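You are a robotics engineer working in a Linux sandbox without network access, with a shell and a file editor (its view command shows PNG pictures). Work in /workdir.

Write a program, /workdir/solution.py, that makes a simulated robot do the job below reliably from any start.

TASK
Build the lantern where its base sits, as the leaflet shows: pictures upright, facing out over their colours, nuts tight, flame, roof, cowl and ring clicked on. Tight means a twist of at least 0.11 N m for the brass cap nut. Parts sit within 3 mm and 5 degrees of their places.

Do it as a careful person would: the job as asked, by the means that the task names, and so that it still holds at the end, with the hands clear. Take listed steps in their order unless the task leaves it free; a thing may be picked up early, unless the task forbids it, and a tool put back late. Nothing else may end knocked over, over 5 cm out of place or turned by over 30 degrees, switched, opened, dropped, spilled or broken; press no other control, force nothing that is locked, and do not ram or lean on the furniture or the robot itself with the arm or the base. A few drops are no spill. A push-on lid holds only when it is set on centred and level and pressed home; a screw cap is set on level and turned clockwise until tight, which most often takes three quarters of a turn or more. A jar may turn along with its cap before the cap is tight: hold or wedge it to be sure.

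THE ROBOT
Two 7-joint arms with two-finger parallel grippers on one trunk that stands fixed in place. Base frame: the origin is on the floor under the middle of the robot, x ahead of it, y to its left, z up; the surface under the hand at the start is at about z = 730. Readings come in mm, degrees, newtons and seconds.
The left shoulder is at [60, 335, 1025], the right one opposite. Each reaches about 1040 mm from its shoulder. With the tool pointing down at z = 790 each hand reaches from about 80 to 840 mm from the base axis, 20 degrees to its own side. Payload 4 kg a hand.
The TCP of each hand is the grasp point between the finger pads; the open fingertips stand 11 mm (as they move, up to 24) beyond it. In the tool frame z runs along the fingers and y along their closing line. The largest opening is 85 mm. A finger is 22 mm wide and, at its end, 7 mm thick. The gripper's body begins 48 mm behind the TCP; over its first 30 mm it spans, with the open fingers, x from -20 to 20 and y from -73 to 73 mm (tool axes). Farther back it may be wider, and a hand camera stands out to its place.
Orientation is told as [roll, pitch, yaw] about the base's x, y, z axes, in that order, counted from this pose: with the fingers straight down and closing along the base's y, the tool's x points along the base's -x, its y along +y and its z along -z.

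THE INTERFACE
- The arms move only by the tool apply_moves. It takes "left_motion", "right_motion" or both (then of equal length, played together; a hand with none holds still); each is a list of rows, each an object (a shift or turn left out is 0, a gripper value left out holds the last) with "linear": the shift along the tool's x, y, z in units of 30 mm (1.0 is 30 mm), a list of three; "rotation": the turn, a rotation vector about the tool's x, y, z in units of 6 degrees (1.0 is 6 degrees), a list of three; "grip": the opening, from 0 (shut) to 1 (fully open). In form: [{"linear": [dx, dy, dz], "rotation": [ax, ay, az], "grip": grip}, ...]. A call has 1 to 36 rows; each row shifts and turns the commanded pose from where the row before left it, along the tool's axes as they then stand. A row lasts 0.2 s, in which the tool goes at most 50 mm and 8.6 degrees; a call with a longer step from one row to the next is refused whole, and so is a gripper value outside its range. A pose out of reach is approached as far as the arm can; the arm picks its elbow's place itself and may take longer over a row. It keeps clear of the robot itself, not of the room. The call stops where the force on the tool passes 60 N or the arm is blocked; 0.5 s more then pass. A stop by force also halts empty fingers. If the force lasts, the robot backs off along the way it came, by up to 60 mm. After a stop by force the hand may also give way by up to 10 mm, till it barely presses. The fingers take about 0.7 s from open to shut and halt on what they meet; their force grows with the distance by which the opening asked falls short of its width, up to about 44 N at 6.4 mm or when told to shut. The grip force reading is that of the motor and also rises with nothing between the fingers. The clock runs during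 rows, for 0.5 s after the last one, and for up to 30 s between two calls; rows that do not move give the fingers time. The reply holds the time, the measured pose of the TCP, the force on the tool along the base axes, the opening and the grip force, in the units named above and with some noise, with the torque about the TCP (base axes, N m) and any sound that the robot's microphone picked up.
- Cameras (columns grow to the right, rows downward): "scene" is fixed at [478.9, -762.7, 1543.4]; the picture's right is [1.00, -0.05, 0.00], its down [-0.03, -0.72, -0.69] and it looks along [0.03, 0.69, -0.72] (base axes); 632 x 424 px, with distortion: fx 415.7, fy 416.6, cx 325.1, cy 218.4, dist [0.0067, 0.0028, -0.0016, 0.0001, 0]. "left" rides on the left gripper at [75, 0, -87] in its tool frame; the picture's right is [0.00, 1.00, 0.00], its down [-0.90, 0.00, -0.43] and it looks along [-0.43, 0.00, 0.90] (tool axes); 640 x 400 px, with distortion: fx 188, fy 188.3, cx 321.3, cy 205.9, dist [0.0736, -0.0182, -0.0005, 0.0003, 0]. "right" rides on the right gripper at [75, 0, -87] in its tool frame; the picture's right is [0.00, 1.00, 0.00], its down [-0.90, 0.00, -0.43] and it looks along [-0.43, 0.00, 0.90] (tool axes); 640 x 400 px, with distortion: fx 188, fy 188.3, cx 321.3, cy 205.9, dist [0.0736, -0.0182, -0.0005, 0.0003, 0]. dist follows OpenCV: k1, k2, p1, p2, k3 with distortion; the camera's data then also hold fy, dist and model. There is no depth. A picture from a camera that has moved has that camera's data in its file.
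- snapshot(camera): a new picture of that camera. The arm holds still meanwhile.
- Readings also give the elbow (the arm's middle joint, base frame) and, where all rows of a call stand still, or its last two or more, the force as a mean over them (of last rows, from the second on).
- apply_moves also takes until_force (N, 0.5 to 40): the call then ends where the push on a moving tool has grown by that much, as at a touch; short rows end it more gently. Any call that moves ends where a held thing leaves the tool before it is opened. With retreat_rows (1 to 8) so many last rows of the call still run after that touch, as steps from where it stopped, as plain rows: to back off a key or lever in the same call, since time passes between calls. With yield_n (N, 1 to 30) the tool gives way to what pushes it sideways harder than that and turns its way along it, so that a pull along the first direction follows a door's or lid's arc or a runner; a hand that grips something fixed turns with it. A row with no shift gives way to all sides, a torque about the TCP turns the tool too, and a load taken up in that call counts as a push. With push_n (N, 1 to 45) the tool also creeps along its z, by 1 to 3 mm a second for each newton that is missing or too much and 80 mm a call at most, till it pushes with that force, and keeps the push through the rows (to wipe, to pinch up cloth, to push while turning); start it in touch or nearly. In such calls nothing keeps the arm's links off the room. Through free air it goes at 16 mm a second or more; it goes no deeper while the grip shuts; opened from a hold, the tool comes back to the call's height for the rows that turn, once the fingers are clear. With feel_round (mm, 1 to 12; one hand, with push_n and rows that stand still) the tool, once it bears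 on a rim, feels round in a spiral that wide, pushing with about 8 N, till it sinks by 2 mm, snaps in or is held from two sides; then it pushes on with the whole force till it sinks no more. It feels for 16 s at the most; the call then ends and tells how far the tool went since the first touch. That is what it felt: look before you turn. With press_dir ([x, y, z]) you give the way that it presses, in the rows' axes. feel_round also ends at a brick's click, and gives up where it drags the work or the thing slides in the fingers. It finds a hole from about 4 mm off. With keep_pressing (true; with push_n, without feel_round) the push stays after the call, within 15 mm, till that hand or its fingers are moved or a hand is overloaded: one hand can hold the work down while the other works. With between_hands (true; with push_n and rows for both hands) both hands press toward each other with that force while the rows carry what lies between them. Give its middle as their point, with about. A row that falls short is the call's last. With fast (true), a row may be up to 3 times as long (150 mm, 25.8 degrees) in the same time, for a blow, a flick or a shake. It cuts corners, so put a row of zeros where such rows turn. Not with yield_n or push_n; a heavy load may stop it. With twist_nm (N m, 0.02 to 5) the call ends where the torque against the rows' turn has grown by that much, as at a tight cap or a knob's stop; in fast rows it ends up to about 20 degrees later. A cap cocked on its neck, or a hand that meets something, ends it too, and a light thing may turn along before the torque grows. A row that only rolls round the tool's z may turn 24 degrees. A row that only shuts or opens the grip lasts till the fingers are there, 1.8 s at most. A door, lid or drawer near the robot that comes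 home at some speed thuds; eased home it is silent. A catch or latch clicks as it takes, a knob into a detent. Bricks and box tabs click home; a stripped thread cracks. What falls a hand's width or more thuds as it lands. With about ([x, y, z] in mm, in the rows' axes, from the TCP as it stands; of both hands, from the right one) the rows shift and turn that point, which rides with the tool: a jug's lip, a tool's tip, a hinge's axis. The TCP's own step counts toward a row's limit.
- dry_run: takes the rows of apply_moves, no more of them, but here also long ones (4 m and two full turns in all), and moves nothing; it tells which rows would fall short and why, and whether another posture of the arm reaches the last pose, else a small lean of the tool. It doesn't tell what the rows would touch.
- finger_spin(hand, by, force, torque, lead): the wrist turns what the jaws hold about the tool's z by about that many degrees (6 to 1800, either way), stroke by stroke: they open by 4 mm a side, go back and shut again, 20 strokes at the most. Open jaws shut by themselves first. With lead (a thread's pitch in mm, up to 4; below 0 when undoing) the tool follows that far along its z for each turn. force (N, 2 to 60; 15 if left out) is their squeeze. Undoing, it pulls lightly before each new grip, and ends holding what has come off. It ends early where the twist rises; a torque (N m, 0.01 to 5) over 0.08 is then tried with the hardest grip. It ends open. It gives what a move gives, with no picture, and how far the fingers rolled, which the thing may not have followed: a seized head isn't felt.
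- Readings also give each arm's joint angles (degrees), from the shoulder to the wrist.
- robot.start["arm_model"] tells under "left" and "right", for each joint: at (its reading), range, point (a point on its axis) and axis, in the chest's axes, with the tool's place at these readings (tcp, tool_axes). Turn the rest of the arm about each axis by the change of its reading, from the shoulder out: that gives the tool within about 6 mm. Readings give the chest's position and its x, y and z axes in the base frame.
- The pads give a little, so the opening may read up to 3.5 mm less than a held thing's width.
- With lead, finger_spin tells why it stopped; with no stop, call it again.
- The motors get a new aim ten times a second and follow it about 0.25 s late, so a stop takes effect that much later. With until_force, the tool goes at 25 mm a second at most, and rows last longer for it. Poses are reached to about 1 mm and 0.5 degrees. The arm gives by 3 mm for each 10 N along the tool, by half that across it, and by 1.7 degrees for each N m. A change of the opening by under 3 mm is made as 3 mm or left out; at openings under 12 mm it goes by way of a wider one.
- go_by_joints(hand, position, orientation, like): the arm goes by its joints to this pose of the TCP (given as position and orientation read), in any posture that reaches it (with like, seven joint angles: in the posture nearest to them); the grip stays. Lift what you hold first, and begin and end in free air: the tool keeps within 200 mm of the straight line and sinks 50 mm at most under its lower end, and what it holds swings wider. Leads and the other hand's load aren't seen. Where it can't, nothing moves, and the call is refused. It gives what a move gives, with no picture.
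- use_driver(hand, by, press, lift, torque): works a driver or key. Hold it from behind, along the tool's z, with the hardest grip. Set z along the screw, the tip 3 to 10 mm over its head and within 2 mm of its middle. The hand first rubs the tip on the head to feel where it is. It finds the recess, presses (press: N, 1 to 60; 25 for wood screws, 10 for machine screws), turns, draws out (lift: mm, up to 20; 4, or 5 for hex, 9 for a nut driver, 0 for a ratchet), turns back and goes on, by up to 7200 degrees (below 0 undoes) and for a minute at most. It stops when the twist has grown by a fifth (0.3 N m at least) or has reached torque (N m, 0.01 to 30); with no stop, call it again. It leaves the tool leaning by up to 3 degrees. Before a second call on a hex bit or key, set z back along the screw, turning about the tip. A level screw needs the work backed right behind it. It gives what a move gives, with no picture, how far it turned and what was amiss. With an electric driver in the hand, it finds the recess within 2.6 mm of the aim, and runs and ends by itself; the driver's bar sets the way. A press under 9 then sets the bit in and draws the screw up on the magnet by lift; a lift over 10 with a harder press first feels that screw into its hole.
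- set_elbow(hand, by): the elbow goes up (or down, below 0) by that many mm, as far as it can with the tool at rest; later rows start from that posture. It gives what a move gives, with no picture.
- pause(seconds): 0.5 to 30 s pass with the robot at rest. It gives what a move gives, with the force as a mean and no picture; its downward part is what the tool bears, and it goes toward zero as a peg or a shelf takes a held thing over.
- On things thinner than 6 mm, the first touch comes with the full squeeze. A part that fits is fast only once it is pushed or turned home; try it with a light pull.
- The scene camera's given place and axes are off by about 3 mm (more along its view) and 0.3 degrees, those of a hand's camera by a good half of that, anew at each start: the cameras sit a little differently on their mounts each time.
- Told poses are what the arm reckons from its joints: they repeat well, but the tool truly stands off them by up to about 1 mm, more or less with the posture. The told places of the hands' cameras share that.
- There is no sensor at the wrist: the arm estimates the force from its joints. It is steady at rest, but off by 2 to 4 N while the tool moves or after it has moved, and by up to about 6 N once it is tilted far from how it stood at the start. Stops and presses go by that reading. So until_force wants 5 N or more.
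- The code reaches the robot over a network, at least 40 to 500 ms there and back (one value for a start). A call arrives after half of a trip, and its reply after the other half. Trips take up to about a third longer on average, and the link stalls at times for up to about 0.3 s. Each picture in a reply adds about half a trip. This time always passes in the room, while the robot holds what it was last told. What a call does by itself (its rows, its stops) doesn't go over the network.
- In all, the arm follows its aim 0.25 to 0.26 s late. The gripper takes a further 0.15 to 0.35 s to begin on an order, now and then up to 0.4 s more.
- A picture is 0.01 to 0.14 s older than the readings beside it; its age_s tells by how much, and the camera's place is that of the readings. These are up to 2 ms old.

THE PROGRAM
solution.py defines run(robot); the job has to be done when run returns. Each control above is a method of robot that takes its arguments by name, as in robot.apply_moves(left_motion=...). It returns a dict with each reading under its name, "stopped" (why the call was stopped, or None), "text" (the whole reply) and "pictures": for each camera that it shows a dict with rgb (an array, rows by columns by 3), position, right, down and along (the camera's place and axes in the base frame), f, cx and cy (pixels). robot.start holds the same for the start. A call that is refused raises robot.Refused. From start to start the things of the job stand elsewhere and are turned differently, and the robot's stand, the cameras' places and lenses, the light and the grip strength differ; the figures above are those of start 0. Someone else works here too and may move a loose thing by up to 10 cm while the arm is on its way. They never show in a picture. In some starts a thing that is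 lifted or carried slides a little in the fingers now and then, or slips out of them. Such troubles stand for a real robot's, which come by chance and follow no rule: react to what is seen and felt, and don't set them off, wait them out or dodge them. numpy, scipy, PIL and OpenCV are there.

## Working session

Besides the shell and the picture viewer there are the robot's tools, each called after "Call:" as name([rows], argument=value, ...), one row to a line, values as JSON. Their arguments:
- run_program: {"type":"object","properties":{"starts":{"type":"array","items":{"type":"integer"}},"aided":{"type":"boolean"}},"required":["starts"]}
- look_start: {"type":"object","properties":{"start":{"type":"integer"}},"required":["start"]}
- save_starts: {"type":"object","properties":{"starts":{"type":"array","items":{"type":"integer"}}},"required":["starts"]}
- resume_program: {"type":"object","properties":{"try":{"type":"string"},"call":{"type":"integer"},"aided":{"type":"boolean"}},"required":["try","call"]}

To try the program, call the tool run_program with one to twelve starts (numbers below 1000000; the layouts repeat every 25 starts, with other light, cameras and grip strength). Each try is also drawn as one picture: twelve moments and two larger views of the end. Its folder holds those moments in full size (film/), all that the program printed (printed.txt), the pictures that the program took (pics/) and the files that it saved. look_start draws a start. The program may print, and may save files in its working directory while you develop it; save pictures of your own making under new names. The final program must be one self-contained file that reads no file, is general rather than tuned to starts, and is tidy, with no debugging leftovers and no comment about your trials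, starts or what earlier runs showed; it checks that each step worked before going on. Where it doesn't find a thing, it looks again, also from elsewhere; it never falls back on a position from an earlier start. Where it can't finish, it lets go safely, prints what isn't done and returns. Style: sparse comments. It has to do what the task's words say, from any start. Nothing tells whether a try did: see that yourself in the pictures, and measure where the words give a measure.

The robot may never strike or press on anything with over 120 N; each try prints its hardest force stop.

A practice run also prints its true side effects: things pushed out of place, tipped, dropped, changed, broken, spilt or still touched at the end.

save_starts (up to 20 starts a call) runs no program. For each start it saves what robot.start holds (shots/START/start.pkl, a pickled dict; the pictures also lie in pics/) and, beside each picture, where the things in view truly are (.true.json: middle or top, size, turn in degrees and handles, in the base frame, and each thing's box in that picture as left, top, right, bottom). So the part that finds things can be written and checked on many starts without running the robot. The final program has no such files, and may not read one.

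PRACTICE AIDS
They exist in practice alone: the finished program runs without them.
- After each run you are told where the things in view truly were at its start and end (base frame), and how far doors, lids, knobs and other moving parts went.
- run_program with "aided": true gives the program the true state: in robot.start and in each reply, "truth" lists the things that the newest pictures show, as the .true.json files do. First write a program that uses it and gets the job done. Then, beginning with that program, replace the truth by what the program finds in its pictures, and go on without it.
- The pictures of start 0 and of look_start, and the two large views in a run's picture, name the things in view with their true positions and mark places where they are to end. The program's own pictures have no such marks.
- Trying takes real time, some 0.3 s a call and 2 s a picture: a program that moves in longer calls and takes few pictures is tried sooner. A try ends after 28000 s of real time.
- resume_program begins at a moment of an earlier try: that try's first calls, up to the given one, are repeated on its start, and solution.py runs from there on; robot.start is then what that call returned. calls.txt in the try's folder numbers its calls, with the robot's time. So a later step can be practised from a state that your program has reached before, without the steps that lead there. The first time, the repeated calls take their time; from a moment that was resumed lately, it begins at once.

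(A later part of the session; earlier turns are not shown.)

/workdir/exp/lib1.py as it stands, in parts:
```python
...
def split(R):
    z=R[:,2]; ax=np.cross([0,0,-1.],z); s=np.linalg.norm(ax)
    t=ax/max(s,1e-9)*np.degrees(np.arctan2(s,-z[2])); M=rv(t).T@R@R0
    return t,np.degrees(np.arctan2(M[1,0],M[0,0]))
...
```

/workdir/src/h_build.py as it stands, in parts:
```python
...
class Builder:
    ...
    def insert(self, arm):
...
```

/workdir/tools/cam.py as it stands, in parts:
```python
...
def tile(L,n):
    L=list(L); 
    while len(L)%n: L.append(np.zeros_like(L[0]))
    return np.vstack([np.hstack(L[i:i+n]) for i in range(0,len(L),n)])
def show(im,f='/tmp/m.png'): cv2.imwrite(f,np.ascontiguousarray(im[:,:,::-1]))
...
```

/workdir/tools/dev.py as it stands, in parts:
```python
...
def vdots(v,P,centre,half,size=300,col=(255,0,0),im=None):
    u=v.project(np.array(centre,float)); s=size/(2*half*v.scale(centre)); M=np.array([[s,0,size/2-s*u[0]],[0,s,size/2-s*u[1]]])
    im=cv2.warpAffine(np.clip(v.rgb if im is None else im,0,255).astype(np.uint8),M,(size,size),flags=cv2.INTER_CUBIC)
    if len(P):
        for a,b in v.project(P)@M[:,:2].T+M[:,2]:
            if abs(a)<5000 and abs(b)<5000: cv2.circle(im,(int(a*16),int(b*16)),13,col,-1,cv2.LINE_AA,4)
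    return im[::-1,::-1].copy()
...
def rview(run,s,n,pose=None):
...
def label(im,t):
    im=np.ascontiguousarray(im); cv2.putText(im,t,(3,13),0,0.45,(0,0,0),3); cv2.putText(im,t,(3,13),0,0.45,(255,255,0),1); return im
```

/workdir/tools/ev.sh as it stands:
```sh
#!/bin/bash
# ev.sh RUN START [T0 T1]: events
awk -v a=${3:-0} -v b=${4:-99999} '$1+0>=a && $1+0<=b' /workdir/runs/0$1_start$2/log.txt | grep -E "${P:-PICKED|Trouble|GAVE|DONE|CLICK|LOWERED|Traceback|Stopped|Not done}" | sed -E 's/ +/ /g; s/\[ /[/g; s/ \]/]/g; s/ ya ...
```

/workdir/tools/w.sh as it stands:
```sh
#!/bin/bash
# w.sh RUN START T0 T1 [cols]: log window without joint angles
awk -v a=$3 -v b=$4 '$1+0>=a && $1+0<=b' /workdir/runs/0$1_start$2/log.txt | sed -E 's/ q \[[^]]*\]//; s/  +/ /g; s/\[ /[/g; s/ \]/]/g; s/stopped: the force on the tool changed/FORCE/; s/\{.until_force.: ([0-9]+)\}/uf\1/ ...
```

Call:
run_program(starts=[500,501,502,503,504,505,506,507,508,509,510,511], aided=true)

```text
start 500: the program ran to its end; ended at 1006 s after 498 calls; force stops 0; side effects: lantern flower is still touched; picture: runs/022_start500/film.png
truly, at the start (base frame, mm): candle cup middle [473.0, -390.0, 750.0], turned 27.0 degrees; candle body middle [605.0, -315.0, 759.0], turned 180.0 degrees; battery middle [612.0, -425.0, 743.0], turned 1.0 degrees; grooved post middle [760.0, 310.0, 802.0], turned -90.0 degrees; grooved post middle [760.0, 250.0, 802.0], turned -90.0 degrees; grooved post middle [760.0, 190.0, 802.0], turned -90.0 degrees; grooved post middle [760.0, 130.0, 802.0], turned -90.0 degrees; leaf panel middle [665.0, 280.0, 797.0], turned -90.0 degrees; sun panel middle [560.0, 165.0, 797.0], turned -90.0 degrees; wave panel middle [560.0, 280.0, 797.0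], turned -90.0 degrees; flower panel middle [665.0, 165.0, 797.0], turned -90.0 degrees; top frame middle [715.0, -310.0, 755.0], turned -90.0 degrees; flame top middle [500.0, -310.0, 758.0], turned 18.0 degrees; brass cap nut middle [821.0, 60.0, 740.0], turned -74.0 degrees; brass cap nut middle [515.0, 256.0, 749.0], turned -169.0 degrees; brass cap nut middle [473.0, 157.0, 749.0], turned 22.0 degrees
truly, at the end (base frame, mm): grooved post middle [606.0, 30.0, 814.0], turned -90.0 degrees; grooved post middle [606.0, -80.0, 814.0], turned -180.0 degrees; grooved post middle [716.0, 30.0, 814.0], turned -90.0 degrees; grooved post middle [716.0, -80.0, 814.0], turned -180.0 degrees; leaf panel middle [665.0, 280.0, 797.0], turned -90.0 degrees; sun panel middle [560.0, 165.0, 797.0], turned -90.0 degrees; wave panel middle [560.0, 280.0, 797.0], turned -90.0 degrees; flower panel middle [665.0, 164.0, 797.0], turned 90.0 degrees; brass cap nut middle [821.0, 60.0, 740.0], turned -74.0 degrees; brass cap nut middle [515.0, 256.0, 749.0], turned -169.0 degrees; brass cap nut middle [473.0, 157.0, 749.0], turned 22.0 degrees; brass cap nut middle [648.0, -159.0, 749.0], turned -36.0 degrees; lantern roof middle [740.0, -175.0, 773.0], turned -180.0 degrees; carrying ring middle [459.0, 15.0, 743.0], turned -51.0 degrees; lantern base middle [661.0, -25.0, 817.0], turned -90.0 degrees; grey project board middle [630.0, -25.0, 752.0], turned -90.0 degrees
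GUARD

start 501: the program ran to its end; ended at 1702 s after 843 calls; force stops 0; side effects: lantern flame on the floor; picture: runs/022_start501/film.png
truly, at the start (base frame, mm): candle cup middle [582.0, -347.0, 750.0], turned -84.0 degrees; candle body middle [733.0, -551.0, 750.0], turned 51.0 degrees; battery middle [537.0, -528.0, 743.0], turned 3.0 degrees; grooved post middle [760.0, 210.0, 802.0], turned -90.0 degrees; grooved post middle [760.0, 150.0, 802.0], turned -90.0 degrees; grooved post middle [760.0, 90.0, 802.0], turned -90.0 degrees; grooved post middle [760.0, 30.0, 802.0], turned -90.0 degrees; leaf panel middle [665.0, 180.0, 797.0], turned -90.0 degrees; sun panel middle [560.0, 65.0, 797.0], turned -90.0 degrees; wave panel middle [560.0, 180.0, 797.0], turned -90.0 degrees; flower panel middle [665.0, 65.0, 797.0], turned -90.0 degrees; top frame middle [715.0, -410.0, 755.0], turned -90.0 degrees; flame top middle [487.0, -393.0, 758.0], turned -98.0 degrees; brass cap nut middle [529.0, 153.0, 749.0], turned 117.0 degrees; brass cap nut middle [762.0, -159.0, 749.0], turned 170.0 degrees; brass cap nut middle [479.0, -150.0, 749.0], turned -6.0 degrees
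truly, at the end (base frame, mm): candle cup middle [617.0, -237.0, 750.0], turned -92.0 degrees; candle body middle [667.0, -363.0, 779.0], turned 48.0 degrees; battery middle [577.0, -449.0, 764.0], turned 123.0 degrees; grooved post middle [760.0, 210.0, 802.0], turned -90.0 degrees; grooved post middle [760.0, 150.0, 802.0], turned -90.0 degrees; grooved post middle [760.0, 90.0, 802.0], turned -90.0 degrees; grooved post middle [760.0, 30.0, 802.0], turned -90.0 degrees; leaf panel middle [665.0, 180.0, 797.0], turned -90.0 degrees; sun panel middle [560.0, 65.0, 797.0], turned -90.0 degrees; wave panel middle [560.0, 180.0, 797.0], turned -90.0 degrees; flower panel middle [665.0, 65.0, 797.0], turned -90.0 degrees; top frame middle [715.0, -410.0, 755.0], turned -90.0 degrees; flame top middle [518.0, -693.0, 15.0], turned -33.0 degrees; brass cap nut middle [529.0, 153.0, 749.0], turned 117.0 degrees; brass cap nut middle [762.0, -159.0, 749.0], turned 170.0 degrees; brass cap nut middle [479.0, -150.0, 749.0], turned -6.0 degrees
GAVE UP candle body
GUARD

start 502: the program ran to its end; ended at 1327 s after 590 calls; force stops 0; side effects: lantern sun is still touched; picture: runs/022_start502/film.png
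truly, at the start (base frame, mm): candle cup middle [454.0, -247.0, 749.0], turned 164.0 degrees; candle body middle [518.0, -341.0, 759.0], turned 114.0 degrees; battery middle [739.0, -405.0, 755.0], turned -80.0 degrees; grooved post middle [760.0, 360.0, 802.0], turned -90.0 degrees; grooved post middle [760.0, 300.0, 802.0], turned -90.0 degrees; grooved post middle [760.0, 240.0, 802.0], turned -90.0 degrees; grooved post middle [760.0, 180.0, 802.0], turned -90.0 degrees; leaf panel middle [665.0, 330.0, 797.0], turned -90.0 degrees; sun panel middle [560.0, 215.0, 797.0], turned -90.0 degrees; wave panel middle [560.0, 330.0, 797.0], turned -90.0 degrees; flower panel middle [665.0, 215.0, 797.0], turned -90.0 degrees; top frame middle [715.0, -260.0, 755.0], turned -90.0 degrees; flame top middle [526.0, -205.0, 758.0], turned 55.0 degrees; brass cap nut middle [486.0, -2.0, 749.0], turned 40.0 degrees; brass cap nut middle [474.0, 55.0, 749.0], turned 44.0 degrees; brass cap nut middle [523.0, 232.0, 749.0], turned -148.0 degrees
truly, at the end (base frame, mm): candle cup middle [452.0, -247.0, 749.0], turned 164.0 degrees; candle body middle [518.0, -341.0, 759.0], turned 114.0 degrees; battery middle [739.0, -405.0, 755.0], turned -80.0 degrees; grooved post middle [606.0, 80.0, 814.0], turned -92.0 degrees; grooved post middle [605.0, -30.0, 814.0], turned 179.0 degrees; grooved post middle [717.0, 78.0, 814.0], turned -91.0 degrees; grooved post middle [715.0, -31.0, 814.0], turned -92.0 degrees; leaf panel middle [662.0, 330.0, 797.0], turned -90.0 degrees; sun panel middle [560.0, 329.0, 821.0], turned -90.0 degrees; wave panel middle [716.0, 24.0, 817.0], turned 89.0 degrees; flower panel middle [623.0, 227.0, 760.0], turned 89.0 degrees; top frame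 middle [715.0, -260.0, 755.0], turned -90.0 degrees; flame top middle [529.0, -206.0, 758.0], turned -16.0 degrees; brass cap nut middle [486.0, -2.0, 749.0], turned 40.0 degrees; brass cap nut middle [474.0, 55.0, 749.0], turned 44.0 degrees; brass cap nut middle [523.0, 232.0, 749.0], turned -148.0 degrees
GAVE UP flower panel
GUARD

start 503: the program ran to its end; ended at 1266 s after 578 calls; force stops 0; side effects: none; picture: runs/022_start503/film.png
truly, at the start (base frame, mm): candle cup middle [605.0, -240.0, 750.0], turned 180.0 degrees; candle body middle [503.0, -466.0, 750.0], turned 126.0 degrees; battery middle [543.0, -430.0, 743.0], turned 180.0 degrees; grooved post middle [760.0, 310.0, 802.0], turned -90.0 degrees; grooved post middle [760.0, 250.0, 802.0], turned -90.0 degrees; grooved post middle [760.0, 190.0, 802.0], turned -90.0 degrees; grooved post middle [760.0, 130.0, 802.0], turned -90.0 degrees; leaf panel middle [665.0, 280.0, 797.0], turned -90.0 degrees; sun panel middle [560.0, 165.0, 797.0], turned -90.0 degrees; wave panel middle [560.0, 280.0, 797.0], turned -90.0 degrees; flower panel middle [665.0, 165.0, 797.0], turned -90.0 degrees; top frame middle [715.0, -310.0, 755.0], turned -90.0 degrees; flame top middle [516.0, -285.0, 758.0], turned -21.0 degrees; brass cap nut middle [473.0, -14.0, 749.0], turned 143.0 degrees; brass cap nut middle [554.0, -214.0, 749.0], turned -138.0 degrees; brass cap nut middle [772.0, -61.0, 749.0], turned -12.0 degrees
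truly, at the end (base frame, mm): candle cup middle [605.0, -239.0, 750.0], turned -180.0 degrees; candle body middle [503.0, -466.0, 750.0], turned 126.0 degrees; battery middle [543.0, -430.0, 743.0], turned 180.0 degrees; grooved post middle [605.0, 31.0, 814.0], turned -90.0 degrees; grooved post middle [605.0, -79.0, 814.0], turned 180.0 degrees; grooved post middle [715.0, 31.0, 814.0], turned -89.0 degrees; grooved post middle [715.0, -79.0, 814.0], turned -90.0 degrees; leaf panel middle [585.0, 195.0, 757.0], turned -93.0 degrees; sun panel middle [660.0, -79.0, 817.0], turned 0.0 degrees; wave panel middle [476.0, 394.0, 737.0], turned 172.0 degrees; flower panel middle [659.0, 30.0, 817.0], turned -180.0 degrees; top frame middle [715.0, -309.0, 755.0], turned -90.0 degrees; flame top middle [518.0, -282.0, 758.0], turned 50.0 degrees; brass cap nut middle [472.0, -14.0, 749.0], turned 143.0 degrees; brass cap nut middle [554.0, -213.0, 749.0], turned -138.0 degrees; brass cap nut middle [772.0, -60.0, 749.0], turned -11.0 degrees
GAVE UP wave panel
GUARD

start 504: the program ran to its end; ended at 1853 s after 1062 calls; force stops 0; side effects: none; picture: runs/022_start504/film.png
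truly, at the start (base frame, mm): candle cup middle [473.0, -157.0, 750.0], turned -41.0 degrees; candle body middle [605.0, -295.0, 759.0], turned 150.0 degrees; battery middle [532.0, -383.0, 743.0], turned 1.0 degrees; grooved post middle [760.0, 360.0, 802.0], turned -90.0 degrees; grooved post middle [760.0, 300.0, 802.0], turned -90.0 degrees; grooved post middle [760.0, 240.0, 802.0], turned -90.0 degrees; grooved post middle [760.0, 180.0, 802.0], turned -90.0 degrees; leaf panel middle [665.0, 330.0, 797.0], turned -90.0 degrees; sun panel middle [560.0, 215.0, 797.0], turned -90.0 degrees; wave panel middle [560.0, 330.0, 797.0], turned -90.0 degrees; flower panel middle [665.0, 215.0, 797.0], turned -90.0 degrees; top frame middle [715.0, -260.0, 755.0], turned -90.0 degrees; flame top middle [459.0, 50.0, 758.0], turned -117.0 degrees; brass cap nut middle [439.0, 250.0, 740.0], turned 82.0 degrees; brass cap nut middle [695.0, 150.0, 749.0], turned -33.0 degrees; brass cap nut middle [448.0, -7.0, 740.0], turned -150.0 degrees
truly, at the end (base frame, mm): candle cup middle [551.0, -80.0, 750.0], turned -48.0 degrees; candle body middle [515.0, -263.0, 759.0], turned -84.0 degrees; battery middle [552.0, -380.0, 743.0], turned 0.0 degrees; grooved post middle [760.0, 360.0, 802.0], turned -90.0 degrees; grooved post middle [760.0, 300.0, 802.0], turned -90.0 degrees; grooved post middle [760.0, 240.0, 802.0], turned -90.0 degrees; grooved post middle [760.0, 180.0, 802.0], turned -90.0 degrees; leaf panel middle [665.0, 330.0, 797.0], turned -90.0 degrees; sun panel middle [560.0, 215.0, 797.0], turned -90.0 degrees; wave panel middle [560.0, 330.0, 797.0], turned -90.0 degrees; flower panel middle [665.0, 215.0, 797.0], turned -90.0 degrees; top frame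 middle [613.0, -291.0, 752.0], turned -135.0 degrees; flame top middle [504.0, 194.0, 762.0], turned 176.0 degrees; brass cap nut middle [439.0, 250.0, 740.0], turned 82.0 degrees; brass cap nut middle [695.0, 150.0, 749.0], turned -33.0 degrees; brass cap nut middle [448.0, -7.0, 740.0], turned -150.0 degrees
GAVE UP roof
GAVE UP cowl
GAVE UP ring
GAVE UP top frame
GUARD

start 505: the program ran to its end; ended at 1221 s after 631 calls; force stops 0; side effects: lantern wave on the floor; picture: runs/022_start505/film.png
truly, at the start (base frame, mm): candle cup middle [627.0, -89.0, 750.0], turned -179.0 degrees; candle body middle [606.0, -411.0, 750.0], turned -41.0 degrees; battery middle [583.0, -332.0, 764.0], turned 110.0 degrees; grooved post middle [760.0, 360.0, 802.0], turned -90.0 degrees; grooved post middle [760.0, 300.0, 802.0], turned -90.0 degrees; grooved post middle [760.0, 240.0, 802.0], turned -90.0 degrees; grooved post middle [760.0, 180.0, 802.0], turned -90.0 degrees; leaf panel middle [665.0, 330.0, 797.0], turned -90.0 degrees; sun panel middle [560.0, 215.0, 797.0], turned -90.0 degrees; wave panel middle [560.0, 330.0, 797.0], turned -90.0 degrees; flower panel middle [665.0, 215.0, 797.0], turned -90.0 degrees; top frame middle [715.0, -260.0, 755.0], turned -90.0 degrees; flame top middle [475.0, -324.0, 758.0], turned -50.0 degrees; brass cap nut middle [468.0, 180.0, 749.0], turned -35.0 degrees; brass cap nut middle [516.0, 149.0, 749.0], turned 77.0 degrees; brass cap nut middle [483.0, 330.0, 749.0], turned 25.0 degrees
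truly, at the end (base frame, mm): candle cup middle [611.0, -91.0, 750.0], turned -177.0 degrees; candle body middle [606.0, -411.0, 750.0], turned -41.0 degrees; battery middle [577.0, -336.0, 764.0], turned 112.0 degrees; grooved post middle [583.0, 78.0, 814.0], turned -88.0 degrees; grooved post middle [586.0, -32.0, 814.0], turned -178.0 degrees; grooved post middle [694.0, 81.0, 814.0], turned 2.0 degrees; grooved post middle [697.0, -29.0, 814.0], turned -88.0 degrees; leaf panel middle [629.0, 329.0, 797.0], turned -88.0 degrees; sun panel middle [533.0, 210.0, 797.0], turned -88.0 degrees; flower panel middle [630.0, 216.0, 760.0], turned -173.0 degrees; top frame middle [706.0, -259.0, 755.0], turned -88.0 degrees; flame top middle [468.0, -332.0, 758.0], turned -47.0 degrees; brass cap nut middle [442.0, 172.0, 749.0], turned -33.0 degrees; brass cap nut middle [491.0, 142.0, 749.0], turned 79.0 degrees; brass cap nut middle [452.0, 322.0, 749.0], turned 27.0 degrees; brass cap nut middle [436.0, -177.0, 740.0], turned 99.0 degrees
GAVE UP flower panel
GUARD

start 506: the program ran to its end; ended at 1101 s after 640 calls; force stops 0; side effects: lantern flower is still touched; picture: runs/022_start506/film.png
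truly, at the start (base frame, mm): candle cup middle [536.0, -287.0, 750.0], turned -10.0 degrees; candle body middle [641.0, -451.0, 750.0], turned -42.0 degrees; battery middle [516.0, -373.0, 764.0], turned 42.0 degrees; grooved post middle [760.0, 310.0, 802.0], turned -90.0 degrees; grooved post middle [760.0, 250.0, 802.0], turned -90.0 degrees; grooved post middle [760.0, 190.0, 802.0], turned -90.0 degrees; grooved post middle [760.0, 130.0, 802.0], turned -90.0 degrees; leaf panel middle [665.0, 280.0, 797.0], turned -90.0 degrees; sun panel middle [560.0, 165.0, 797.0], turned -90.0 degrees; wave panel middle [560.0, 280.0, 797.0], turned -90.0 degrees; flower panel middle [665.0, 165.0, 797.0], turned -90.0 degrees; top frame middle [715.0, -310.0, 755.0], turned -90.0 degrees; flame top middle [451.0, -247.0, 749.0], turned -3.0 degrees; brass cap nut middle [517.0, 359.0, 740.0], turned -114.0 degrees; brass cap nut middle [651.0, 78.0, 749.0], turned -166.0 degrees; brass cap nut middle [486.0, 210.0, 749.0], turned -82.0 degrees
truly, at the end (base frame, mm): candle cup middle [535.0, -287.0, 750.0], turned -10.0 degrees; candle body middle [641.0, -451.0, 750.0], turned -42.0 degrees; grooved post middle [602.0, 30.0, 814.0], turned -89.0 degrees; grooved post middle [603.0, -81.0, 814.0], turned -89.0 degrees; grooved post middle [712.0, 31.0, 814.0], turned -90.0 degrees; grooved post middle [713.0, -79.0, 814.0], turned -90.0 degrees; leaf panel middle [659.0, 280.0, 797.0], turned -90.0 degrees; sun panel middle [558.0, 165.0, 797.0], turned -90.0 degrees; wave panel middle [554.0, 280.0, 797.0], turned -90.0 degrees; flower panel middle [667.0, 165.0, 814.0], turned 24.0 degrees; top frame middle [714.0, -310.0, 755.0], turned -90.0 degrees;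 brass cap nut middle [517.0, 359.0, 740.0], turned -114.0 degrees; brass cap nut middle [649.0, 78.0, 749.0], turned -166.0 degrees; brass cap nut middle [484.0, 210.0, 749.0], turned -82.0 degrees; brass cap nut middle [620.0, -246.0, 749.0], turned -5.0 degrees; lantern roof middle [739.0, -175.0, 773.0], turned -180.0 degrees
GAVE UP flower panel
GUARD

start 507: the program ran to its end; ended at 1724 s after 1039 calls; force stops 0; side effects: none; picture: runs/022_start507/film.png
truly, at the start (base frame, mm): candle cup middle [562.0, -296.0, 750.0], turned -87.0 degrees; candle body middle [665.0, -474.0, 750.0], turned 22.0 degrees; battery middle [649.0, -532.0, 755.0], turned -110.0 degrees; grooved post middle [760.0, 260.0, 802.0], turned -90.0 degrees; grooved post middle [760.0, 200.0, 802.0], turned -90.0 degrees; grooved post middle [760.0, 140.0, 802.0], turned -90.0 degrees; grooved post middle [760.0, 80.0, 802.0], turned -90.0 degrees; leaf panel middle [665.0, 230.0, 797.0], turned -90.0 degrees; sun panel middle [560.0, 115.0, 797.0], turned -90.0 degrees; wave panel middle [560.0, 230.0, 797.0], turned -90.0 degrees; flower panel middle [665.0, 115.0, 797.0], turned -90.0 degrees; top frame middle [715.0, -360.0, 755.0], turned -90.0 degrees; flame top middle [484.0, -222.0, 758.0], turned 38.0 degrees; brass cap nut middle [499.0, -99.0, 749.0], turned 106.0 degrees; brass cap nut middle [633.0, 85.0, 749.0], turned 27.0 degrees; brass cap nut middle [442.0, 175.0, 740.0], turned 92.0 degrees
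truly, at the end (base frame, mm): candle cup middle [561.0, -297.0, 750.0], turned -85.0 degrees; candle body middle [604.0, -373.0, 759.0], turned 29.0 degrees; battery middle [604.0, -373.0, 768.0], turned -152.0 degrees; grooved post middle [760.0, 260.0, 802.0], turned -90.0 degrees; grooved post middle [760.0, 200.0, 802.0], turned -90.0 degrees; grooved post middle [760.0, 140.0, 802.0], turned -90.0 degrees; grooved post middle [760.0, 80.0, 802.0], turned -90.0 degrees; leaf panel middle [665.0, 230.0, 797.0], turned -90.0 degrees; sun panel middle [560.0, 115.0, 797.0], turned -90.0 degrees; wave panel middle [560.0, 230.0, 797.0], turned -90.0 degrees; flower panel middle [665.0, 115.0, 797.0], turned -90.0 degrees; top frame middle [752.0, -387.0, 752.0], turned -97.0 degrees; flame top middle [488.0, -632.0, 749.0], turned 100.0 degrees; brass cap nut middle [499.0, -99.0, 749.0], turned 106.0 degrees; brass cap nut middle [633.0, 85.0, 749.0], turned 27.0 degrees; brass cap nut middle [442.0, 175.0, 740.0], turned 92.0 degrees
GAVE UP battery
GAVE UP roof
GAVE UP cowl
GAVE UP ring
GUARD

start 508: the program ran to its end; ended at 1383 s after 608 calls; force stops 0; side effects: none; picture: runs/022_start508/film.png
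truly, at the start (base frame, mm): candle cup middle [606.0, -280.0, 750.0], turned -90.0 degrees; candle body middle [630.0, -478.0, 749.0], turned -173.0 degrees; battery middle [686.0, -564.0, 755.0], turned 125.0 degrees; grooved post middle [760.0, 260.0, 802.0], turned -90.0 degrees; grooved post middle [760.0, 200.0, 802.0], turned -90.0 degrees; grooved post middle [760.0, 140.0, 802.0], turned -90.0 degrees; grooved post middle [760.0, 80.0, 802.0], turned -90.0 degrees; leaf panel middle [665.0, 230.0, 797.0], turned -90.0 degrees; sun panel middle [560.0, 115.0, 797.0], turned -90.0 degrees; wave panel middle [560.0, 230.0, 797.0], turned -90.0 degrees; flower panel middle [665.0, 115.0, 797.0], turned -90.0 degrees; top frame middle [715.0, -360.0, 755.0], turned -90.0 degrees; flame top middle [576.0, -340.0, 758.0], turned 56.0 degrees; brass cap nut middle [448.0, -118.0, 743.0], turned -69.0 degrees; brass cap nut middle [480.0, -15.0, 749.0], turned -85.0 degrees; brass cap nut middle [491.0, 114.0, 749.0], turned 114.0 degrees
truly, at the end (base frame, mm): candle cup middle [618.0, -298.0, 750.0], turned -92.0 degrees; candle body middle [634.0, -486.0, 749.0], turned -179.0 degrees; grooved post middle [626.0, -38.0, 814.0], turned -91.0 degrees; grooved post middle [623.0, -148.0, 814.0], turned 177.0 degrees; grooved post middle [736.0, -41.0, 814.0], turned -94.0 degrees; grooved post middle [733.0, -151.0, 814.0], turned -92.0 degrees; leaf panel middle [695.0, 211.0, 797.0], turned -92.0 degrees; sun panel middle [675.0, 116.0, 795.0], turned -88.0 degrees; wave panel middle [719.0, -77.0, 817.0], turned 90.0 degrees; flower panel middle [678.0, 116.0, 795.0], turned 92.0 degrees; top frame middle [725.0, -380.0, 755.0], turned -92.0 degrees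; flame top middle [586.0, -356.0, 758.0], turned 151.0 degrees; brass cap nut middle [452.0, -119.0, 740.0], turned -70.0 degrees; brass cap nut middle [500.0, -29.0, 749.0], turned -87.0 degrees; brass cap nut middle [514.0, 100.0, 749.0], turned 113.0 degrees; brass cap nut middle [541.0, -215.0, 749.0], turned -108.0 degrees
GAVE UP flower panel
GUARD

start 509: the simulator could not run this start; take another

start 510: the program ran to its end; ended at 1759 s after 1017 calls; force stops 0; side effects: none; picture: runs/022_start510/film.png
truly, at the start (base frame, mm): candle cup middle [529.0, -228.0, 750.0], turned 3.0 degrees; candle body middle [606.0, -356.0, 759.0], turned -155.0 degrees; battery middle [585.0, -487.0, 755.0], turned 155.0 degrees; grooved post middle [760.0, 310.0, 802.0], turned -90.0 degrees; grooved post middle [760.0, 250.0, 802.0], turned -90.0 degrees; grooved post middle [760.0, 190.0, 802.0], turned -90.0 degrees; grooved post middle [760.0, 130.0, 802.0], turned -90.0 degrees; leaf panel middle [665.0, 280.0, 797.0], turned -90.0 degrees; sun panel middle [560.0, 165.0, 797.0], turned -90.0 degrees; wave panel middle [560.0, 280.0, 797.0], turned -90.0 degrees; flower panel middle [665.0, 165.0, 797.0], turned -90.0 degrees; top frame middle [715.0, -310.0, 755.0], turned -90.0 degrees; flame top middle [469.0, -263.0, 758.0], turned -11.0 degrees; brass cap nut middle [500.0, -25.0, 749.0], turned 86.0 degrees; brass cap nut middle [837.0, 118.0, 740.0], turned 178.0 degrees; brass cap nut middle [445.0, 132.0, 740.0], turned 161.0 degrees
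truly, at the end (base frame, mm): candle cup middle [600.0, -236.0, 750.0], turned -14.0 degrees; candle body middle [600.0, -237.0, 763.0], turned -131.0 degrees; battery middle [552.0, -349.0, 764.0], turned 155.0 degrees; grooved post middle [760.0, 310.0, 802.0], turned -90.0 degrees; grooved post middle [760.0, 250.0, 802.0], turned -90.0 degrees; grooved post middle [760.0, 190.0, 802.0], turned -90.0 degrees; grooved post middle [760.0, 130.0, 802.0], turned -90.0 degrees; leaf panel middle [665.0, 280.0, 797.0], turned -90.0 degrees; sun panel middle [560.0, 165.0, 797.0], turned -90.0 degrees; wave panel middle [560.0, 280.0, 797.0], turned -90.0 degrees; flower panel middle [665.0, 165.0, 797.0], turned -90.0 degrees; top frame middle [762.0, -371.0, 749.0], turned -105.0 degrees; flame top middle [519.0, -255.0, 762.0], turned 50.0 degrees; brass cap nut middle [500.0, -25.0, 749.0], turned 86.0 degrees; brass cap nut middle [837.0, 118.0, 740.0], turned 178.0 degrees; brass cap nut middle [445.0, 132.0, 740.0], turned 161.0 degrees
GAVE UP candle body
GAVE UP roof
GAVE UP cowl
GUARD

start 511: the program ran to its end; ended at 1209 s after 572 calls; force stops 0; side effects: none; picture: runs/022_start511/film.png
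truly, at the start (base frame, mm): candle cup middle [572.0, -246.0, 750.0], turned 179.0 degrees; candle body middle [600.0, -488.0, 750.0], turned -179.0 degrees; battery middle [589.0, -356.0, 764.0], turned -36.0 degrees; grooved post middle [760.0, 310.0, 802.0], turned -90.0 degrees; grooved post middle [760.0, 250.0, 802.0], turned -90.0 degrees; grooved post middle [760.0, 190.0, 802.0], turned -90.0 degrees; grooved post middle [760.0, 130.0, 802.0], turned -90.0 degrees; leaf panel middle [665.0, 280.0, 797.0], turned -90.0 degrees; sun panel middle [560.0, 165.0, 797.0], turned -90.0 degrees; wave panel middle [560.0, 280.0, 797.0], turned -90.0 degrees; flower panel middle [665.0, 165.0, 797.0], turned -90.0 degrees; top frame middle [715.0, -310.0, 755.0], turned -90.0 degrees; flame top middle [606.0, -147.0, 758.0], turned 155.0 degrees; brass cap nut middle [472.0, -221.0, 749.0], turned -54.0 degrees; brass cap nut middle [740.0, 91.0, 749.0], turned -150.0 degrees; brass cap nut middle [479.0, 172.0, 749.0], turned 25.0 degrees
truly, at the end (base frame, mm): candle cup middle [572.0, -246.0, 750.0], turned 179.0 degrees; candle body middle [600.0, -488.0, 750.0], turned -179.0 degrees; battery middle [589.0, -356.0, 764.0], turned -36.0 degrees; grooved post middle [605.0, -80.0, 814.0], turned -180.0 degrees; grooved post middle [714.0, 31.0, 814.0], turned -89.0 degrees; grooved post middle [715.0, -79.0, 814.0], turned -90.0 degrees; leaf panel middle [662.0, 298.0, 798.0], turned -90.0 degrees; sun panel middle [560.0, 165.0, 797.0], turned -90.0 degrees; wave panel middle [549.0, 438.0, 778.0], turned -174.0 degrees; flower panel middle [666.0, 199.0, 801.0], turned 90.0 degrees; top frame middle [715.0, -310.0, 755.0], turned -90.0 degrees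; flame top middle [606.0, -146.0, 758.0], turned 155.0 degrees; brass cap nut middle [472.0, -221.0, 749.0], turned -54.0 degrees; brass cap nut middle [479.0, 172.0, 749.0], turned 25.0 degrees; brass cap nut middle [468.0, -299.0, 749.0], turned 133.0 degrees; lantern roof middle [740.0, -175.0, 773.0], turned 180.0 degrees
GAVE UP flower panel
GUARD
```

```bash
cd /workdir; for s in 501 504 507 510; do echo "== $s"; P="DROPPED|PICKED|Trouble|GAVE|DONE|Traceback|LOCATED" C=105 tools/ev.sh 22 $s | grep -v "slipped out" | sed -E 's/ cpu [0-9]+//; s/ open [0-9.]+//; s/DROPPED (.*) row ([0-9]+).*/DROP \1 \2/; s/(PICKED.*) T .*/\1/'; done
```

```text
== 501
 144.9 LOCATED candle cup [581.9 -346.8 750.8] T [0.1 -0.2 -0.8] tilt 0/0.3
 164.3 PICKED candle cup right cost 1.4 width 48 lean 0->0
 169.1 DROP candle cup 7
 211.7 LOCATED candle cup [617. -237.2 750.5] T [0. 0.2 -0.5] tilt 0/0.2
 228.3 PICKED candle cup right cost 1.4 width 48 lean 0->0
 238.0 DONE candle cup
 256.0 LOCATED candle body [732.2 -550.9 750.3] T [0.8 -0.1 -0.3] tilt 0/0.2
 270.7 PICKED candle body right cost 0.9 width 38 lean 9->9
 276.0 DROP candle body 7
 516.0 Trouble: the candle body cannot be made out.
 798.3 Trouble: the candle body cannot be made out.
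1231.5 Trouble: the candle body cannot be made out.
1231.5 GAVE UP candle body the candle body could not be fitted
1258.2 LOCATED battery [536.6 -527.1 742.4] T [0.4 -0.9 0.6] tilt 90/90.0
1275.2 PICKED battery right cost 2.0 width 26 lean 36->54
1278.6 DROP battery 0
1316.5 LOCATED battery [536. -531.8 742.6] T [-0. -0.2 0.4] tilt 90/90.0
1337.9 PICKED battery right cost 2.0 width 26 lean 45->45
1362.7 LOCATED battery [575.2 -449. 763.1] T [-0.2 0. 0.9] tilt 0/1.5
1381.9 PICKED battery right cost 1.7 width 26 lean 2->0
1391.8 DONE battery
1403.3 LOCATED flame top [486.6 -396.2 757.5] T [0.4 0.2 0.5] tilt 90/89.6
1422.4 PICKED flame top right cost 4.1 width 38 lean 33->63
1426.9 DROP flame top 3
1636.6 Trouble: the flame top cannot be made out.
== 504
 132.7 LOCATED candle cup [473.1 -156.7 751.2] T [-0.1 -0.3 -1.2] tilt 0/0.5
 152.7 PICKED candle cup right cost 1.8 width 48 lean 9->9
 157.0 DROP candle cup 7
 200.3 LOCATED candle cup [549.8 -80.5 751.2] T [0.2 0.5 -1.2] tilt 0/0.4
 214.5 PICKED candle cup right cost 1.7 width 48 lean 9->9
 223.2 DONE candle cup
 235.7 LOCATED candle body [605.2 -294.7 759.7] T [-0.2 -0.3 -0.7] tilt 0/0.1
 251.9 PICKED candle body right cost 1.0 width 38 lean 9->9
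 256.2 DROP candle body 6
 290.6 LOCATED candle body [634.8 -83.4 757.9] T [0.2 0.4 0.1] tilt 91/90.2
 305.9 PICKED candle body right cost 3.4 width 38 lean 46->45
 329.5 LOCATED candle body [529.1 -262.8 759.8] T [-0.1 -0.2 -0.8] tilt 0/0.1
 346.1 PICKED candle body right cost 1.1 width 38 lean 9->9
 354.8 DONE candle body
 367.1 LOCATED battery [532.8 -382.4 742.8] T [-0.8 -0.6 0.2] tilt 90/90.1
 389.2 PICKED battery right cost 2.0 width 26 lean 36->54
 393.5 DROP battery 8
 428.3 LOCATED battery [559.2 -197.5 751.9] T [0.8 -1.5 0.1] tilt 90/89.8
 443.6 PICKED battery right cost 11.9 width 26 lean 46->45
 467.2 LOCATED battery [598.6 -298.8 763.6] T [-0.6 -0.2 0.4] tilt 0/0.6
 486.1 PICKED battery right cost 2.2 width 26 lean 9->9
 494.8 DONE battery
 509.5 LOCATED flame top [457.9 47.2 758.2] T [0.1 -0.2 -0.2] tilt 90/90.5
 529.6 PICKED flame top left cost 2.3 width 38 lean 37->54
 532.6 DROP flame top 0
 568.4 LOCATED flame top [457.6 44.5 758.4] T [0.4 -0.5 -0.4] tilt 90/90.3
 588.1 PICKED flame top left cost 2.3 width 38 lean 36->54
 613.5 LOCATED flame top [514.1 122.1 762.6] T [-0.1 -0.1 -0.6] tilt 0/0.5
 631.4 PICKED flame top left cost 0.9 width 38 lean 9->9
 640.1 DONE flame top
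 664.5 LOCATED roof [740.3 -124.6 773.4] 
 683.8 PICKED roof right cost 0.9 width 38 lean 18->18 
 687.8 DROP roof 6
 885.8 GAVE UP roof the roof is nowhere in sight
 908.4 LOCATED cowl [577.1 -156.6 753.5] 
 925.5 PICKED cowl right cost 3.8 width 50 lean 18->18 
 925.5 GAVE UP cowl Traceback (most recent call last):
 930.7 DROP cowl 4
 944.9 LOCATED ring [812.4 -36.4 744.9] 
 965.6 PICKED ring right cost 10.0 width 17.8 lean 17->28 
 969.7 DROP ring 8
1016.3 LOCATED ring [696.9 -110.4 746.1] 
1034.0 PICKED ring right cost 9.6 width 17.8 lean 7->8 
1054.2 LOCATED ring [602.1 -241.6 745.5] 
1071.2 PICKED ring right cost 5.7 width 17.8 lean 34->66 
1175.5 LOCATED ring [547. 32.2 746.1] 
1196.6 PICKED ring right cost 14.5 width 17.8 lean 12->13 
1219.5 LOCATED ring [598. -241.3 745.5] 
1236.7 PICKED ring right cost 6.4 width 17.8 lean 34->66 
1326.3 LOCATED ring [546.4 15.1 746.1] 
1347.4 PICKED ring right cost 17.7 width 17.8 lean 2->1 
1374.2 LOCATED ring [598.2 -241.1 746.] 
1387.7 PICKED ring right cost 7.4 width 17.8 lean 34->66 
1489.4 LOCATED ring [542.9 42.4 746.] 
1510.8 PICKED ring right cost 22.7 width 17.8 lean 7->8 
1522.0 GAVE UP ring no grip
1536.3 Trouble: the fingers missed the top frame.
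1557.2 LOCATED top frame [717.1 -256.1 755.1] T [-0.1 0.1 -0.1] tilt 0/0.1
1575.8 Trouble: the right arm was held up.
1601.5 LOCATED top frame [665. -255.3 754.2] T [-0. -0.7 -0.2] tilt 3/2.4
1620.8 Trouble: the right arm was held up.
1627.7 Trouble: the right arm was held up.
1627.7 GAVE UP top frame the top frame could not be fitted
1651.7 LOCATED cap nut [608.9 144.2 749.3] T [86.1 5.8 -0.3] tilt 0/0.5
1674.9 PICKED cap nut right cost 4.7 width 20.8 lean 6->6
1678.6 DROP cap nut 5
== 507
 135.5 LOCATED candle cup [562. -296. 750.8] T [-0. -0. -0.8] tilt 0/0.7
 153.6 PICKED candle cup right cost 1.4 width 48 lean 1->0
 156.3 DROP candle cup 0
 189.6 LOCATED candle cup [561.4 -296.6 750.9] T [-0.4 0.6 -0.9] tilt 0/0.8
 207.2 PICKED candle cup right cost 1.4 width 48 lean 1->0
 215.8 DONE candle cup
 227.8 LOCATED candle body [664.9 -474.3 750.6] T [0.1 0.3 -0.6] tilt 0/0.2
 242.2 PICKED candle body right cost 0.8 width 38 lean 0->0
 246.2 DROP candle body 4
 275.5 LOCATED candle body [604.5 -373.4 758.9] T [0.5 0.4 0.1] tilt 0/0.4
 288.3 PICKED candle body right cost 0.8 width 38 lean 0->0
 297.0 DONE candle body
 309.0 LOCATED battery [648.5 -532. 754.8] T [0.5 0. 0.2] tilt 0/1.3
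 330.1 PICKED battery right cost 1.8 width 26 lean 1->0
 334.5 DROP battery 7
 549.5 GAVE UP battery the battery is nowhere in sight
 563.6 LOCATED flame top [484.8 -220.8 757.8] T [0.2 0.8 0.2] tilt 90/90.2
 584.6 PICKED flame top right cost 2.0 width 38 lean 36->54
 588.6 DROP flame top 7
 643.3 LOCATED flame top [499. -309.6 766.3] T [0. 0.6 -0.3] tilt 13/13.0
 669.9 PICKED flame top right cost 0.8 width 38 lean 6->9
 678.5 DONE flame top
 695.6 LOCATED roof [740. -225.2 773.5] 
 714.8 PICKED roof right cost 0.8 width 38 lean 9->9 
 719.0 DROP roof 8
 907.0 GAVE UP roof the roof is nowhere in sight
 924.9 LOCATED cowl [565. -210.6 753.2] 
 939.8 PICKED cowl right cost 2.8 width 50 lean 0->0 
 939.8 GAVE UP cowl Traceback (most recent call last):
 945.2 DROP cowl 4
 963.1 LOCATED ring [472.4 -300.9 746.] 
 978.3 PICKED ring right cost 7.5 width 17.8 lean 10->10 
 982.6 DROP ring 7
1014.8 LOCATED ring [547.9 -376.9 745.9] 
1027.8 PICKED ring right cost 9.7 width 17.8 lean 2->1 
1060.5 LOCATED ring [516.6 22.8 745.4] 
1085.9 PICKED ring right cost 11.6 width 17.8 lean 6->8 
1107.7 LOCATED ring [529.8 -396.5 745.5] 
1124.6 PICKED ring right cost 5.3 width 17.8 lean 38->63 
1206.5 LOCATED ring [548.3 9.4 745.2] 
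1228.0 PICKED ring right cost 16.2 width 17.8 lean 10->10 
1250.8 LOCATED ring [529.5 -397.4 745.6] 
1268.0 PICKED ring right cost 6.3 width 17.8 lean 38->63 
1356.6 LOCATED ring [559.1 -58.7 747.9] 
1378.8 PICKED ring right cost 20.4 width 17.8 lean 11->1 
1401.3 LOCATED ring [528.1 -397.4 745.6] 
1419.3 PICKED ring right cost 7.3 width 17.8 lean 38->63 
1434.0 GAVE UP ring no grip
1455.6 Trouble: the top frame has moved.
1471.1 LOCATED top frame [726.1 -359.4 754.8] T [-0.1 0.4 0.2] tilt 0/0.5
1488.8 Trouble: the top frame has moved.
== 510
 130.7 LOCATED candle cup [528.8 -228.3 751.] T [0.2 0.3 -1.] tilt 0/0.4
 147.3 PICKED candle cup right cost 1.5 width 48 lean 0->0
 153.0 DROP candle cup 8
 190.3 LOCATED candle cup [601.6 -237.3 751.3] T [0.4 0.3 -1.3] tilt 0/0.2
 205.2 PICKED candle cup right cost 1.5 width 48 lean 0->0
 214.1 DONE candle cup
 257.1 LOCATED candle body [528. -327.9 759.7] T [0. 0.9 -0.7] tilt 0/0.2
 272.9 PICKED candle body right cost 1.0 width 38 lean 0->0
 277.4 DROP candle body 6
 411.4 Trouble: the candle body cannot be made out.
 579.0 Trouble: the candle body cannot be made out.
 927.9 Trouble: the candle body cannot be made out.
 927.9 GAVE UP candle body the candle body could not be fitted
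 948.6 LOCATED battery [584.5 -487.5 754.8] T [0.5 0.5 0.2] tilt 0/0.1
 967.1 PICKED battery right cost 1.9 width 26 lean 0->0
 970.3 DROP battery 0
 999.4 LOCATED battery [575.9 -424.5 743.2] T [0.1 1.5 -0.2] tilt 90/90.0
1015.2 PICKED battery right cost 2.5 width 26 lean 36->54
1038.3 LOCATED battery [551.5 -349.9 764.6] T [-0.5 0.9 -0.6] tilt 0/0.7
1058.3 PICKED battery right cost 1.9 width 26 lean 0->0
1067.1 DONE battery
1077.4 LOCATED flame top [472.3 -264.1 758.] T [-0.3 1.1 -0.] tilt 90/90.0
1098.8 PICKED flame top right cost 1.9 width 38 lean 45->45
1102.2 DROP flame top 4
1143.9 LOCATED flame top [602.8 -325.4 758.8] T [0.2 0.4 -0.8] tilt 90/90.0
1165.0 PICKED flame top right cost 3.0 width 38 lean 37->54
1189.3 LOCATED flame top [517.6 -254.6 762.8] T [-0.6 0.6 -0.8] tilt 0/0.9
1208.0 PICKED flame top right cost 0.9 width 38 lean 8->9
1216.9 DONE flame top
1233.7 LOCATED roof [740.1 -175.7 773.6] 
1252.8 PICKED roof right cost 0.9 width 38 lean 9->9 
1255.6 DROP roof 1
1462.1 GAVE UP roof the roof is nowhere in sight
1487.5 LOCATED cowl [465.3 -77.4 753.8] 
1503.9 PICKED cowl right cost 3.3 width 50 lean 0->0 
1503.9 GAVE UP cowl Traceback (most recent call last):
1508.7 DROP cowl 1
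1539.1 LOCATED ring [526.7 76.5 746.] 
1565.1 PICKED ring right cost 8.3 width 17.8 lean 13->13 
1567.9 DROP ring 0
1598.2 LOCATED ring [539.4 62.3 746.6] 
1618.3 PICKED ring right cost 9.9 width 17.8 lean 7->8 
1639.8 LOCATED ring [515. -167.8 746.6] 
1658.1 PICKED ring right cost 4.9 width 40.4 lean 38->63 
1695.0 LOCATED ring [514.9 71.6 767.] 
1714.8 PICKED ring right cost 1.8 width 4.4 lean 18->18 
1723.3 DONE ring
1737.9 PICKED top frame right cost 2.5 width 27 lean 9->9
1741.0 DROP top frame 3
```

```bash
cd /workdir && cat tools/pv.py; for a in "504 687 760" "507 719 790" "510 1255 1330"; do set -- $a; P="recognise|track_down/inspect" C=130 tools/ev.sh 22 $1 $2 $3 | head -7; done
```

```text
"""pv.py RUN START VIEW ... : plain pictures"""
import sys; sys.path.insert(0,'/workdir/tools')
from dev import *
run,s=int(sys.argv[1]),int(sys.argv[2]); L=[]
for n in sys.argv[3:]:
    v=rview(run,s,int(n)); L.append(label(v.rgb.astype(np.uint8)[::-1,::-1],n))
    if os.environ.get('T'):
        for t in v.truth or []:
            if os.environ['T'] in t['name']: print(n,{k:t[k] for k in t if k in('name','centre','tilt','yaw')})
show(tile(L,int(os.environ.get('N',2))))
 695.8 look 81 r locate/track_down/inspect
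 699.1 look 82 r locate/track_down/inspect
 703.2 look 83 r locate/track_down/inspect
 703.2 recognise roof [81, 82, 83] [721.7 -221. 785.] score 0.14 [741.5 -220.2 769.1] tilt 123 cpu 6
 703.2 recognise roof [82, 83, 81] [430.1 323.3 750.6] score 0.21 [425.2 333.1 769.] tilt 123 cpu 4
 703.2 recognise roof [83, 82, 81] [859.1 -141.7 750.6] score 0.26 [859.7 -121.4 769.1] tilt 122 cpu 5
 726.2 look 113 r locate/track_down/inspect
 729.7 look 114 r locate/track_down/inspect
 733.7 look 115 r locate/track_down/inspect
 733.7 recognise roof [113, 114, 115] [722.2 -321.2 784.7] score 0.14 [741.5 -318.6 768.8] tilt 123 cpu 6
1263.5 look 172 r locate/track_down/inspect
1267.7 look 173 r locate/track_down/inspect
1271.1 look 174 r locate/track_down/inspect
1271.1 recognise roof [172, 173, 174] [734.4 -203.4 785.1] score 0.36 [735.3 -214.1 785.] tilt 1 cpu 6
1271.1 recognise roof [173, 172, 174] [742. -213.8 750.9] score 0.37 [735.9 -212.8 782.3] tilt 4 cpu 7
1271.1 recognise roof [173, 174, 172] [430. 224.2 750.9] score 0.27 [438.6 220.1 760.3] tilt 123 cpu 3
```

```bash
cd /workdir && cat > tools/cr.py <<'E'
"""cr.py RUN  START:V1,V2,V3:x,y,z[:half] ... : crops"""
import sys; sys.path.insert(0,'/workdir/tools')
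from dev import *
L=[]
for a in sys.argv[2:]:
    s,ns,c,*h=a.split(':')
    for n in ns.split(','):
        v=rview(int(sys.argv[1]),int(s),int(n)); L.append(label(vdots(v,[],np.array(eval(c),float),float(h[0]) if h else 130,int(os.environ.get('S',300))),'%s %s'%(s,n)))
show(tile(L,int(os.environ.get('N',3))))
E
python tools/cr.py 22 504:81,82,83:720,-235,770 507:113,114,115:720,-335,770 510:172,173,174:735,-215,780
```

```text
(no output)
```

View /tmp/m.png

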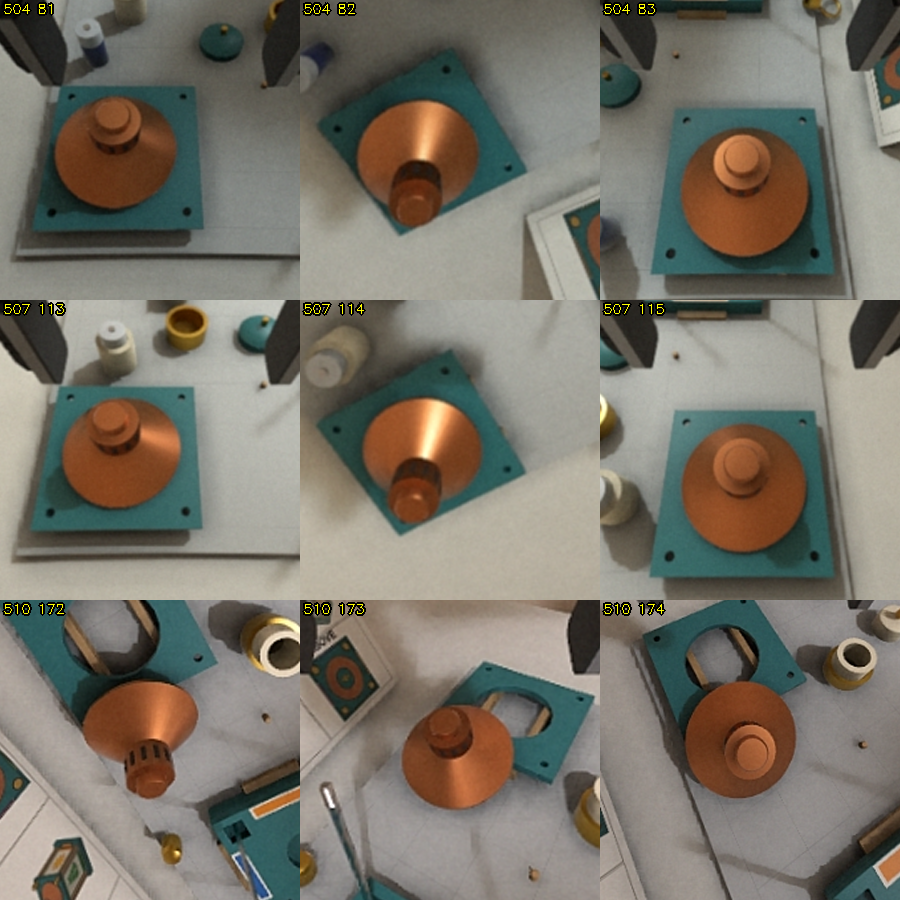

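```bash
cd /workdir && for d in runs/018_* runs/021_*; do echo -n "$(basename $d | sed s/_start/:/) "; grep -E "PICKED ring|LOCATED ring|ring slipped" $d/log.txt | sed -E 's/.*PICKED ring (.)[a-z]+ cost ([0-9.]+) open ([0-9.]+) lean ([0-9>-]+).*/\1\3:\4/; s/.*LOCATED ring.* ([0-9]+)\.[0-9 ]*\].*/z\1/; s/.*slipped.*/SLIP/' | tr '\n' ' '; echo; done; tools/w.sh 22 504 1056 1092 150 | cut -c1-130 | tail -22
```

```text
018:300 z743 z742 l58.4:55->60 z765 l22.4:18->18 
018:301 z748 z747 r35.8:9->1 z745 r58.4:47->54 z766 l22.4:45->45 
018:303 z746 l58.4:46->54 z767 l22.4:27->27 
018:307 z746 r58.4:45->54 z766 l22.4:45->45 
018:310 z745 l58.4:34->66 z765 l22.4:27->27 
018:311 
018:313 z746 l58.4:48->54 z767 r22.4:18->18 
018:314 z741 r35.8:32->54 z745 l58.4:34->66 z766 l22.4:27->27 
018:317 z745 r58.4:47->54 z766 r22.4:9->9 
018:320 z746 l58.4:64->36 z766 r22.4:18->18 
018:321 z746 z747 r35.8:3->1 z746 r58.4:38->63 z766 r22.4:18->18 
018:324 z745 z745 l35.8:39->63 z766 r22.4:27->27 SLIP z746 z746 z746 r58.4:38->63 z766 r22.4:18->18 
021:400 z743 l58.4:47->66 z766 l22.4:27->27 
021:402 z746 r58.4:37->63 z766 l22.4:9->9 
021:403 z745 l58.4:47->54 z766 l22.4:18->18 
021:404 z741 z742 r35.8:14->26 z746 l58.4:38->63 z766 r22.4:27->27 
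021:405 z745 z745 l35.8:19->19 z746 l58.4:64->36 z766 l22.4:36->36 
021:406 z746 z746 r72.6:1->0 z746 r58.4:47->54 z766 SLIP z766 r22.4:9->9 
021:409 
021:412 z746 z745 r58.4:47->54 z765 r22.4:27->27 
021:416 z745 z745 l58.4:46->54 z766 l22.4:26->27 
021:419 z745 z745 r35.8:22->21 z747 r35.8:65->36 z766 r22.4:27->27 
021:422 z744 r58.4:48->63 z766 r22.4:28->27 
021:423 z745 r58.4:38->63 z766 r22.4:18->18 
1062.6 r move 27 [600.9 -236.3 811.5] [0.5 -34.2 114.8] F [-2.1 -1.1 0.9] g 35.2 0.1
1062.6 fit RING [144] sup 0.48 d [-0.3 1.1 0.] rot [0. 0.1 0.1] -> [590.8 -216.4 750.4] t100.3@-65 off
1063.7 r pick 2 [600.7 -235.6 794.9] [0.5 -34.1 114.8] F [-2.2 -0.8 0.5] g 35.5 0.0
1065.3 r pick 5 uf7 [600. -235.1 770.6] [1. -34.6 114.3] F [-2.2 0. -0.2] g 35.2 0.3
1066.3 r pick 2 [600.1 -235.4 769.6] [1. -34.6 114.3] F [-3.4 0.8 0.2] g 35.2 0.0
1067.2 r pick 2 [599.5 -236.1 768.6] [1. -34.6 114.3] F [-1.7 1.3 0.6] g 35.2 0.0
1068.2 r pick 2 [599.6 -236.1 766.2] [1. -34.6 114.3] F [-2.5 1. 1.3] g 35.2 0.1
1069.6 r pick 1 [599.7 -235.5 767.9] [0.9 -34.6 114.3] F [-2.7 1.1 1.9] g 18.0 40.5
1071.2 r lift 5 [600.1 -235.4 811.9] [0.9 -34.6 114.3] F [-2.8 -0.8 -2.1] g 18.0 41.4
1071.2 PICKED ring right cost 5.7 width 17.8 open 35.8 lean 34->66 
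1079.5 r move 26 [494.6 25. 802.4] [-0.4 65.9 179.6] F [-1.6 1.8 0.] g 18.0 41.2
1081.7 r put_down 8 uf7 [494.7 24.9 764.8] [-0.5 65.9 179.5] F [-3.2 3.1 0.6] g 18.0 40.6
1083.3 r put_down 5 uf7 [494.2 24.9 760.4] [-0.4 65.9 179.5] F [-1.6 2.4 1.7] g 18.0 40.7
1084.0 r put_down 1 [494.2 25. 761.7] [-0.4 65.9 179.5] F [-1.2 2.9 0.6] g 18.0 40.5
1085.4 r release 1 [494.2 25.1 761.8] [-0.4 65.9 179.5] F [-1.3 2.9 0.8] g 28.1 0.0
1087.0 r release 5 [494.8 24.5 807.] [-0.5 65.9 179.5] F [-1.5 0.2 -0.7] g 28.1 0.0
```

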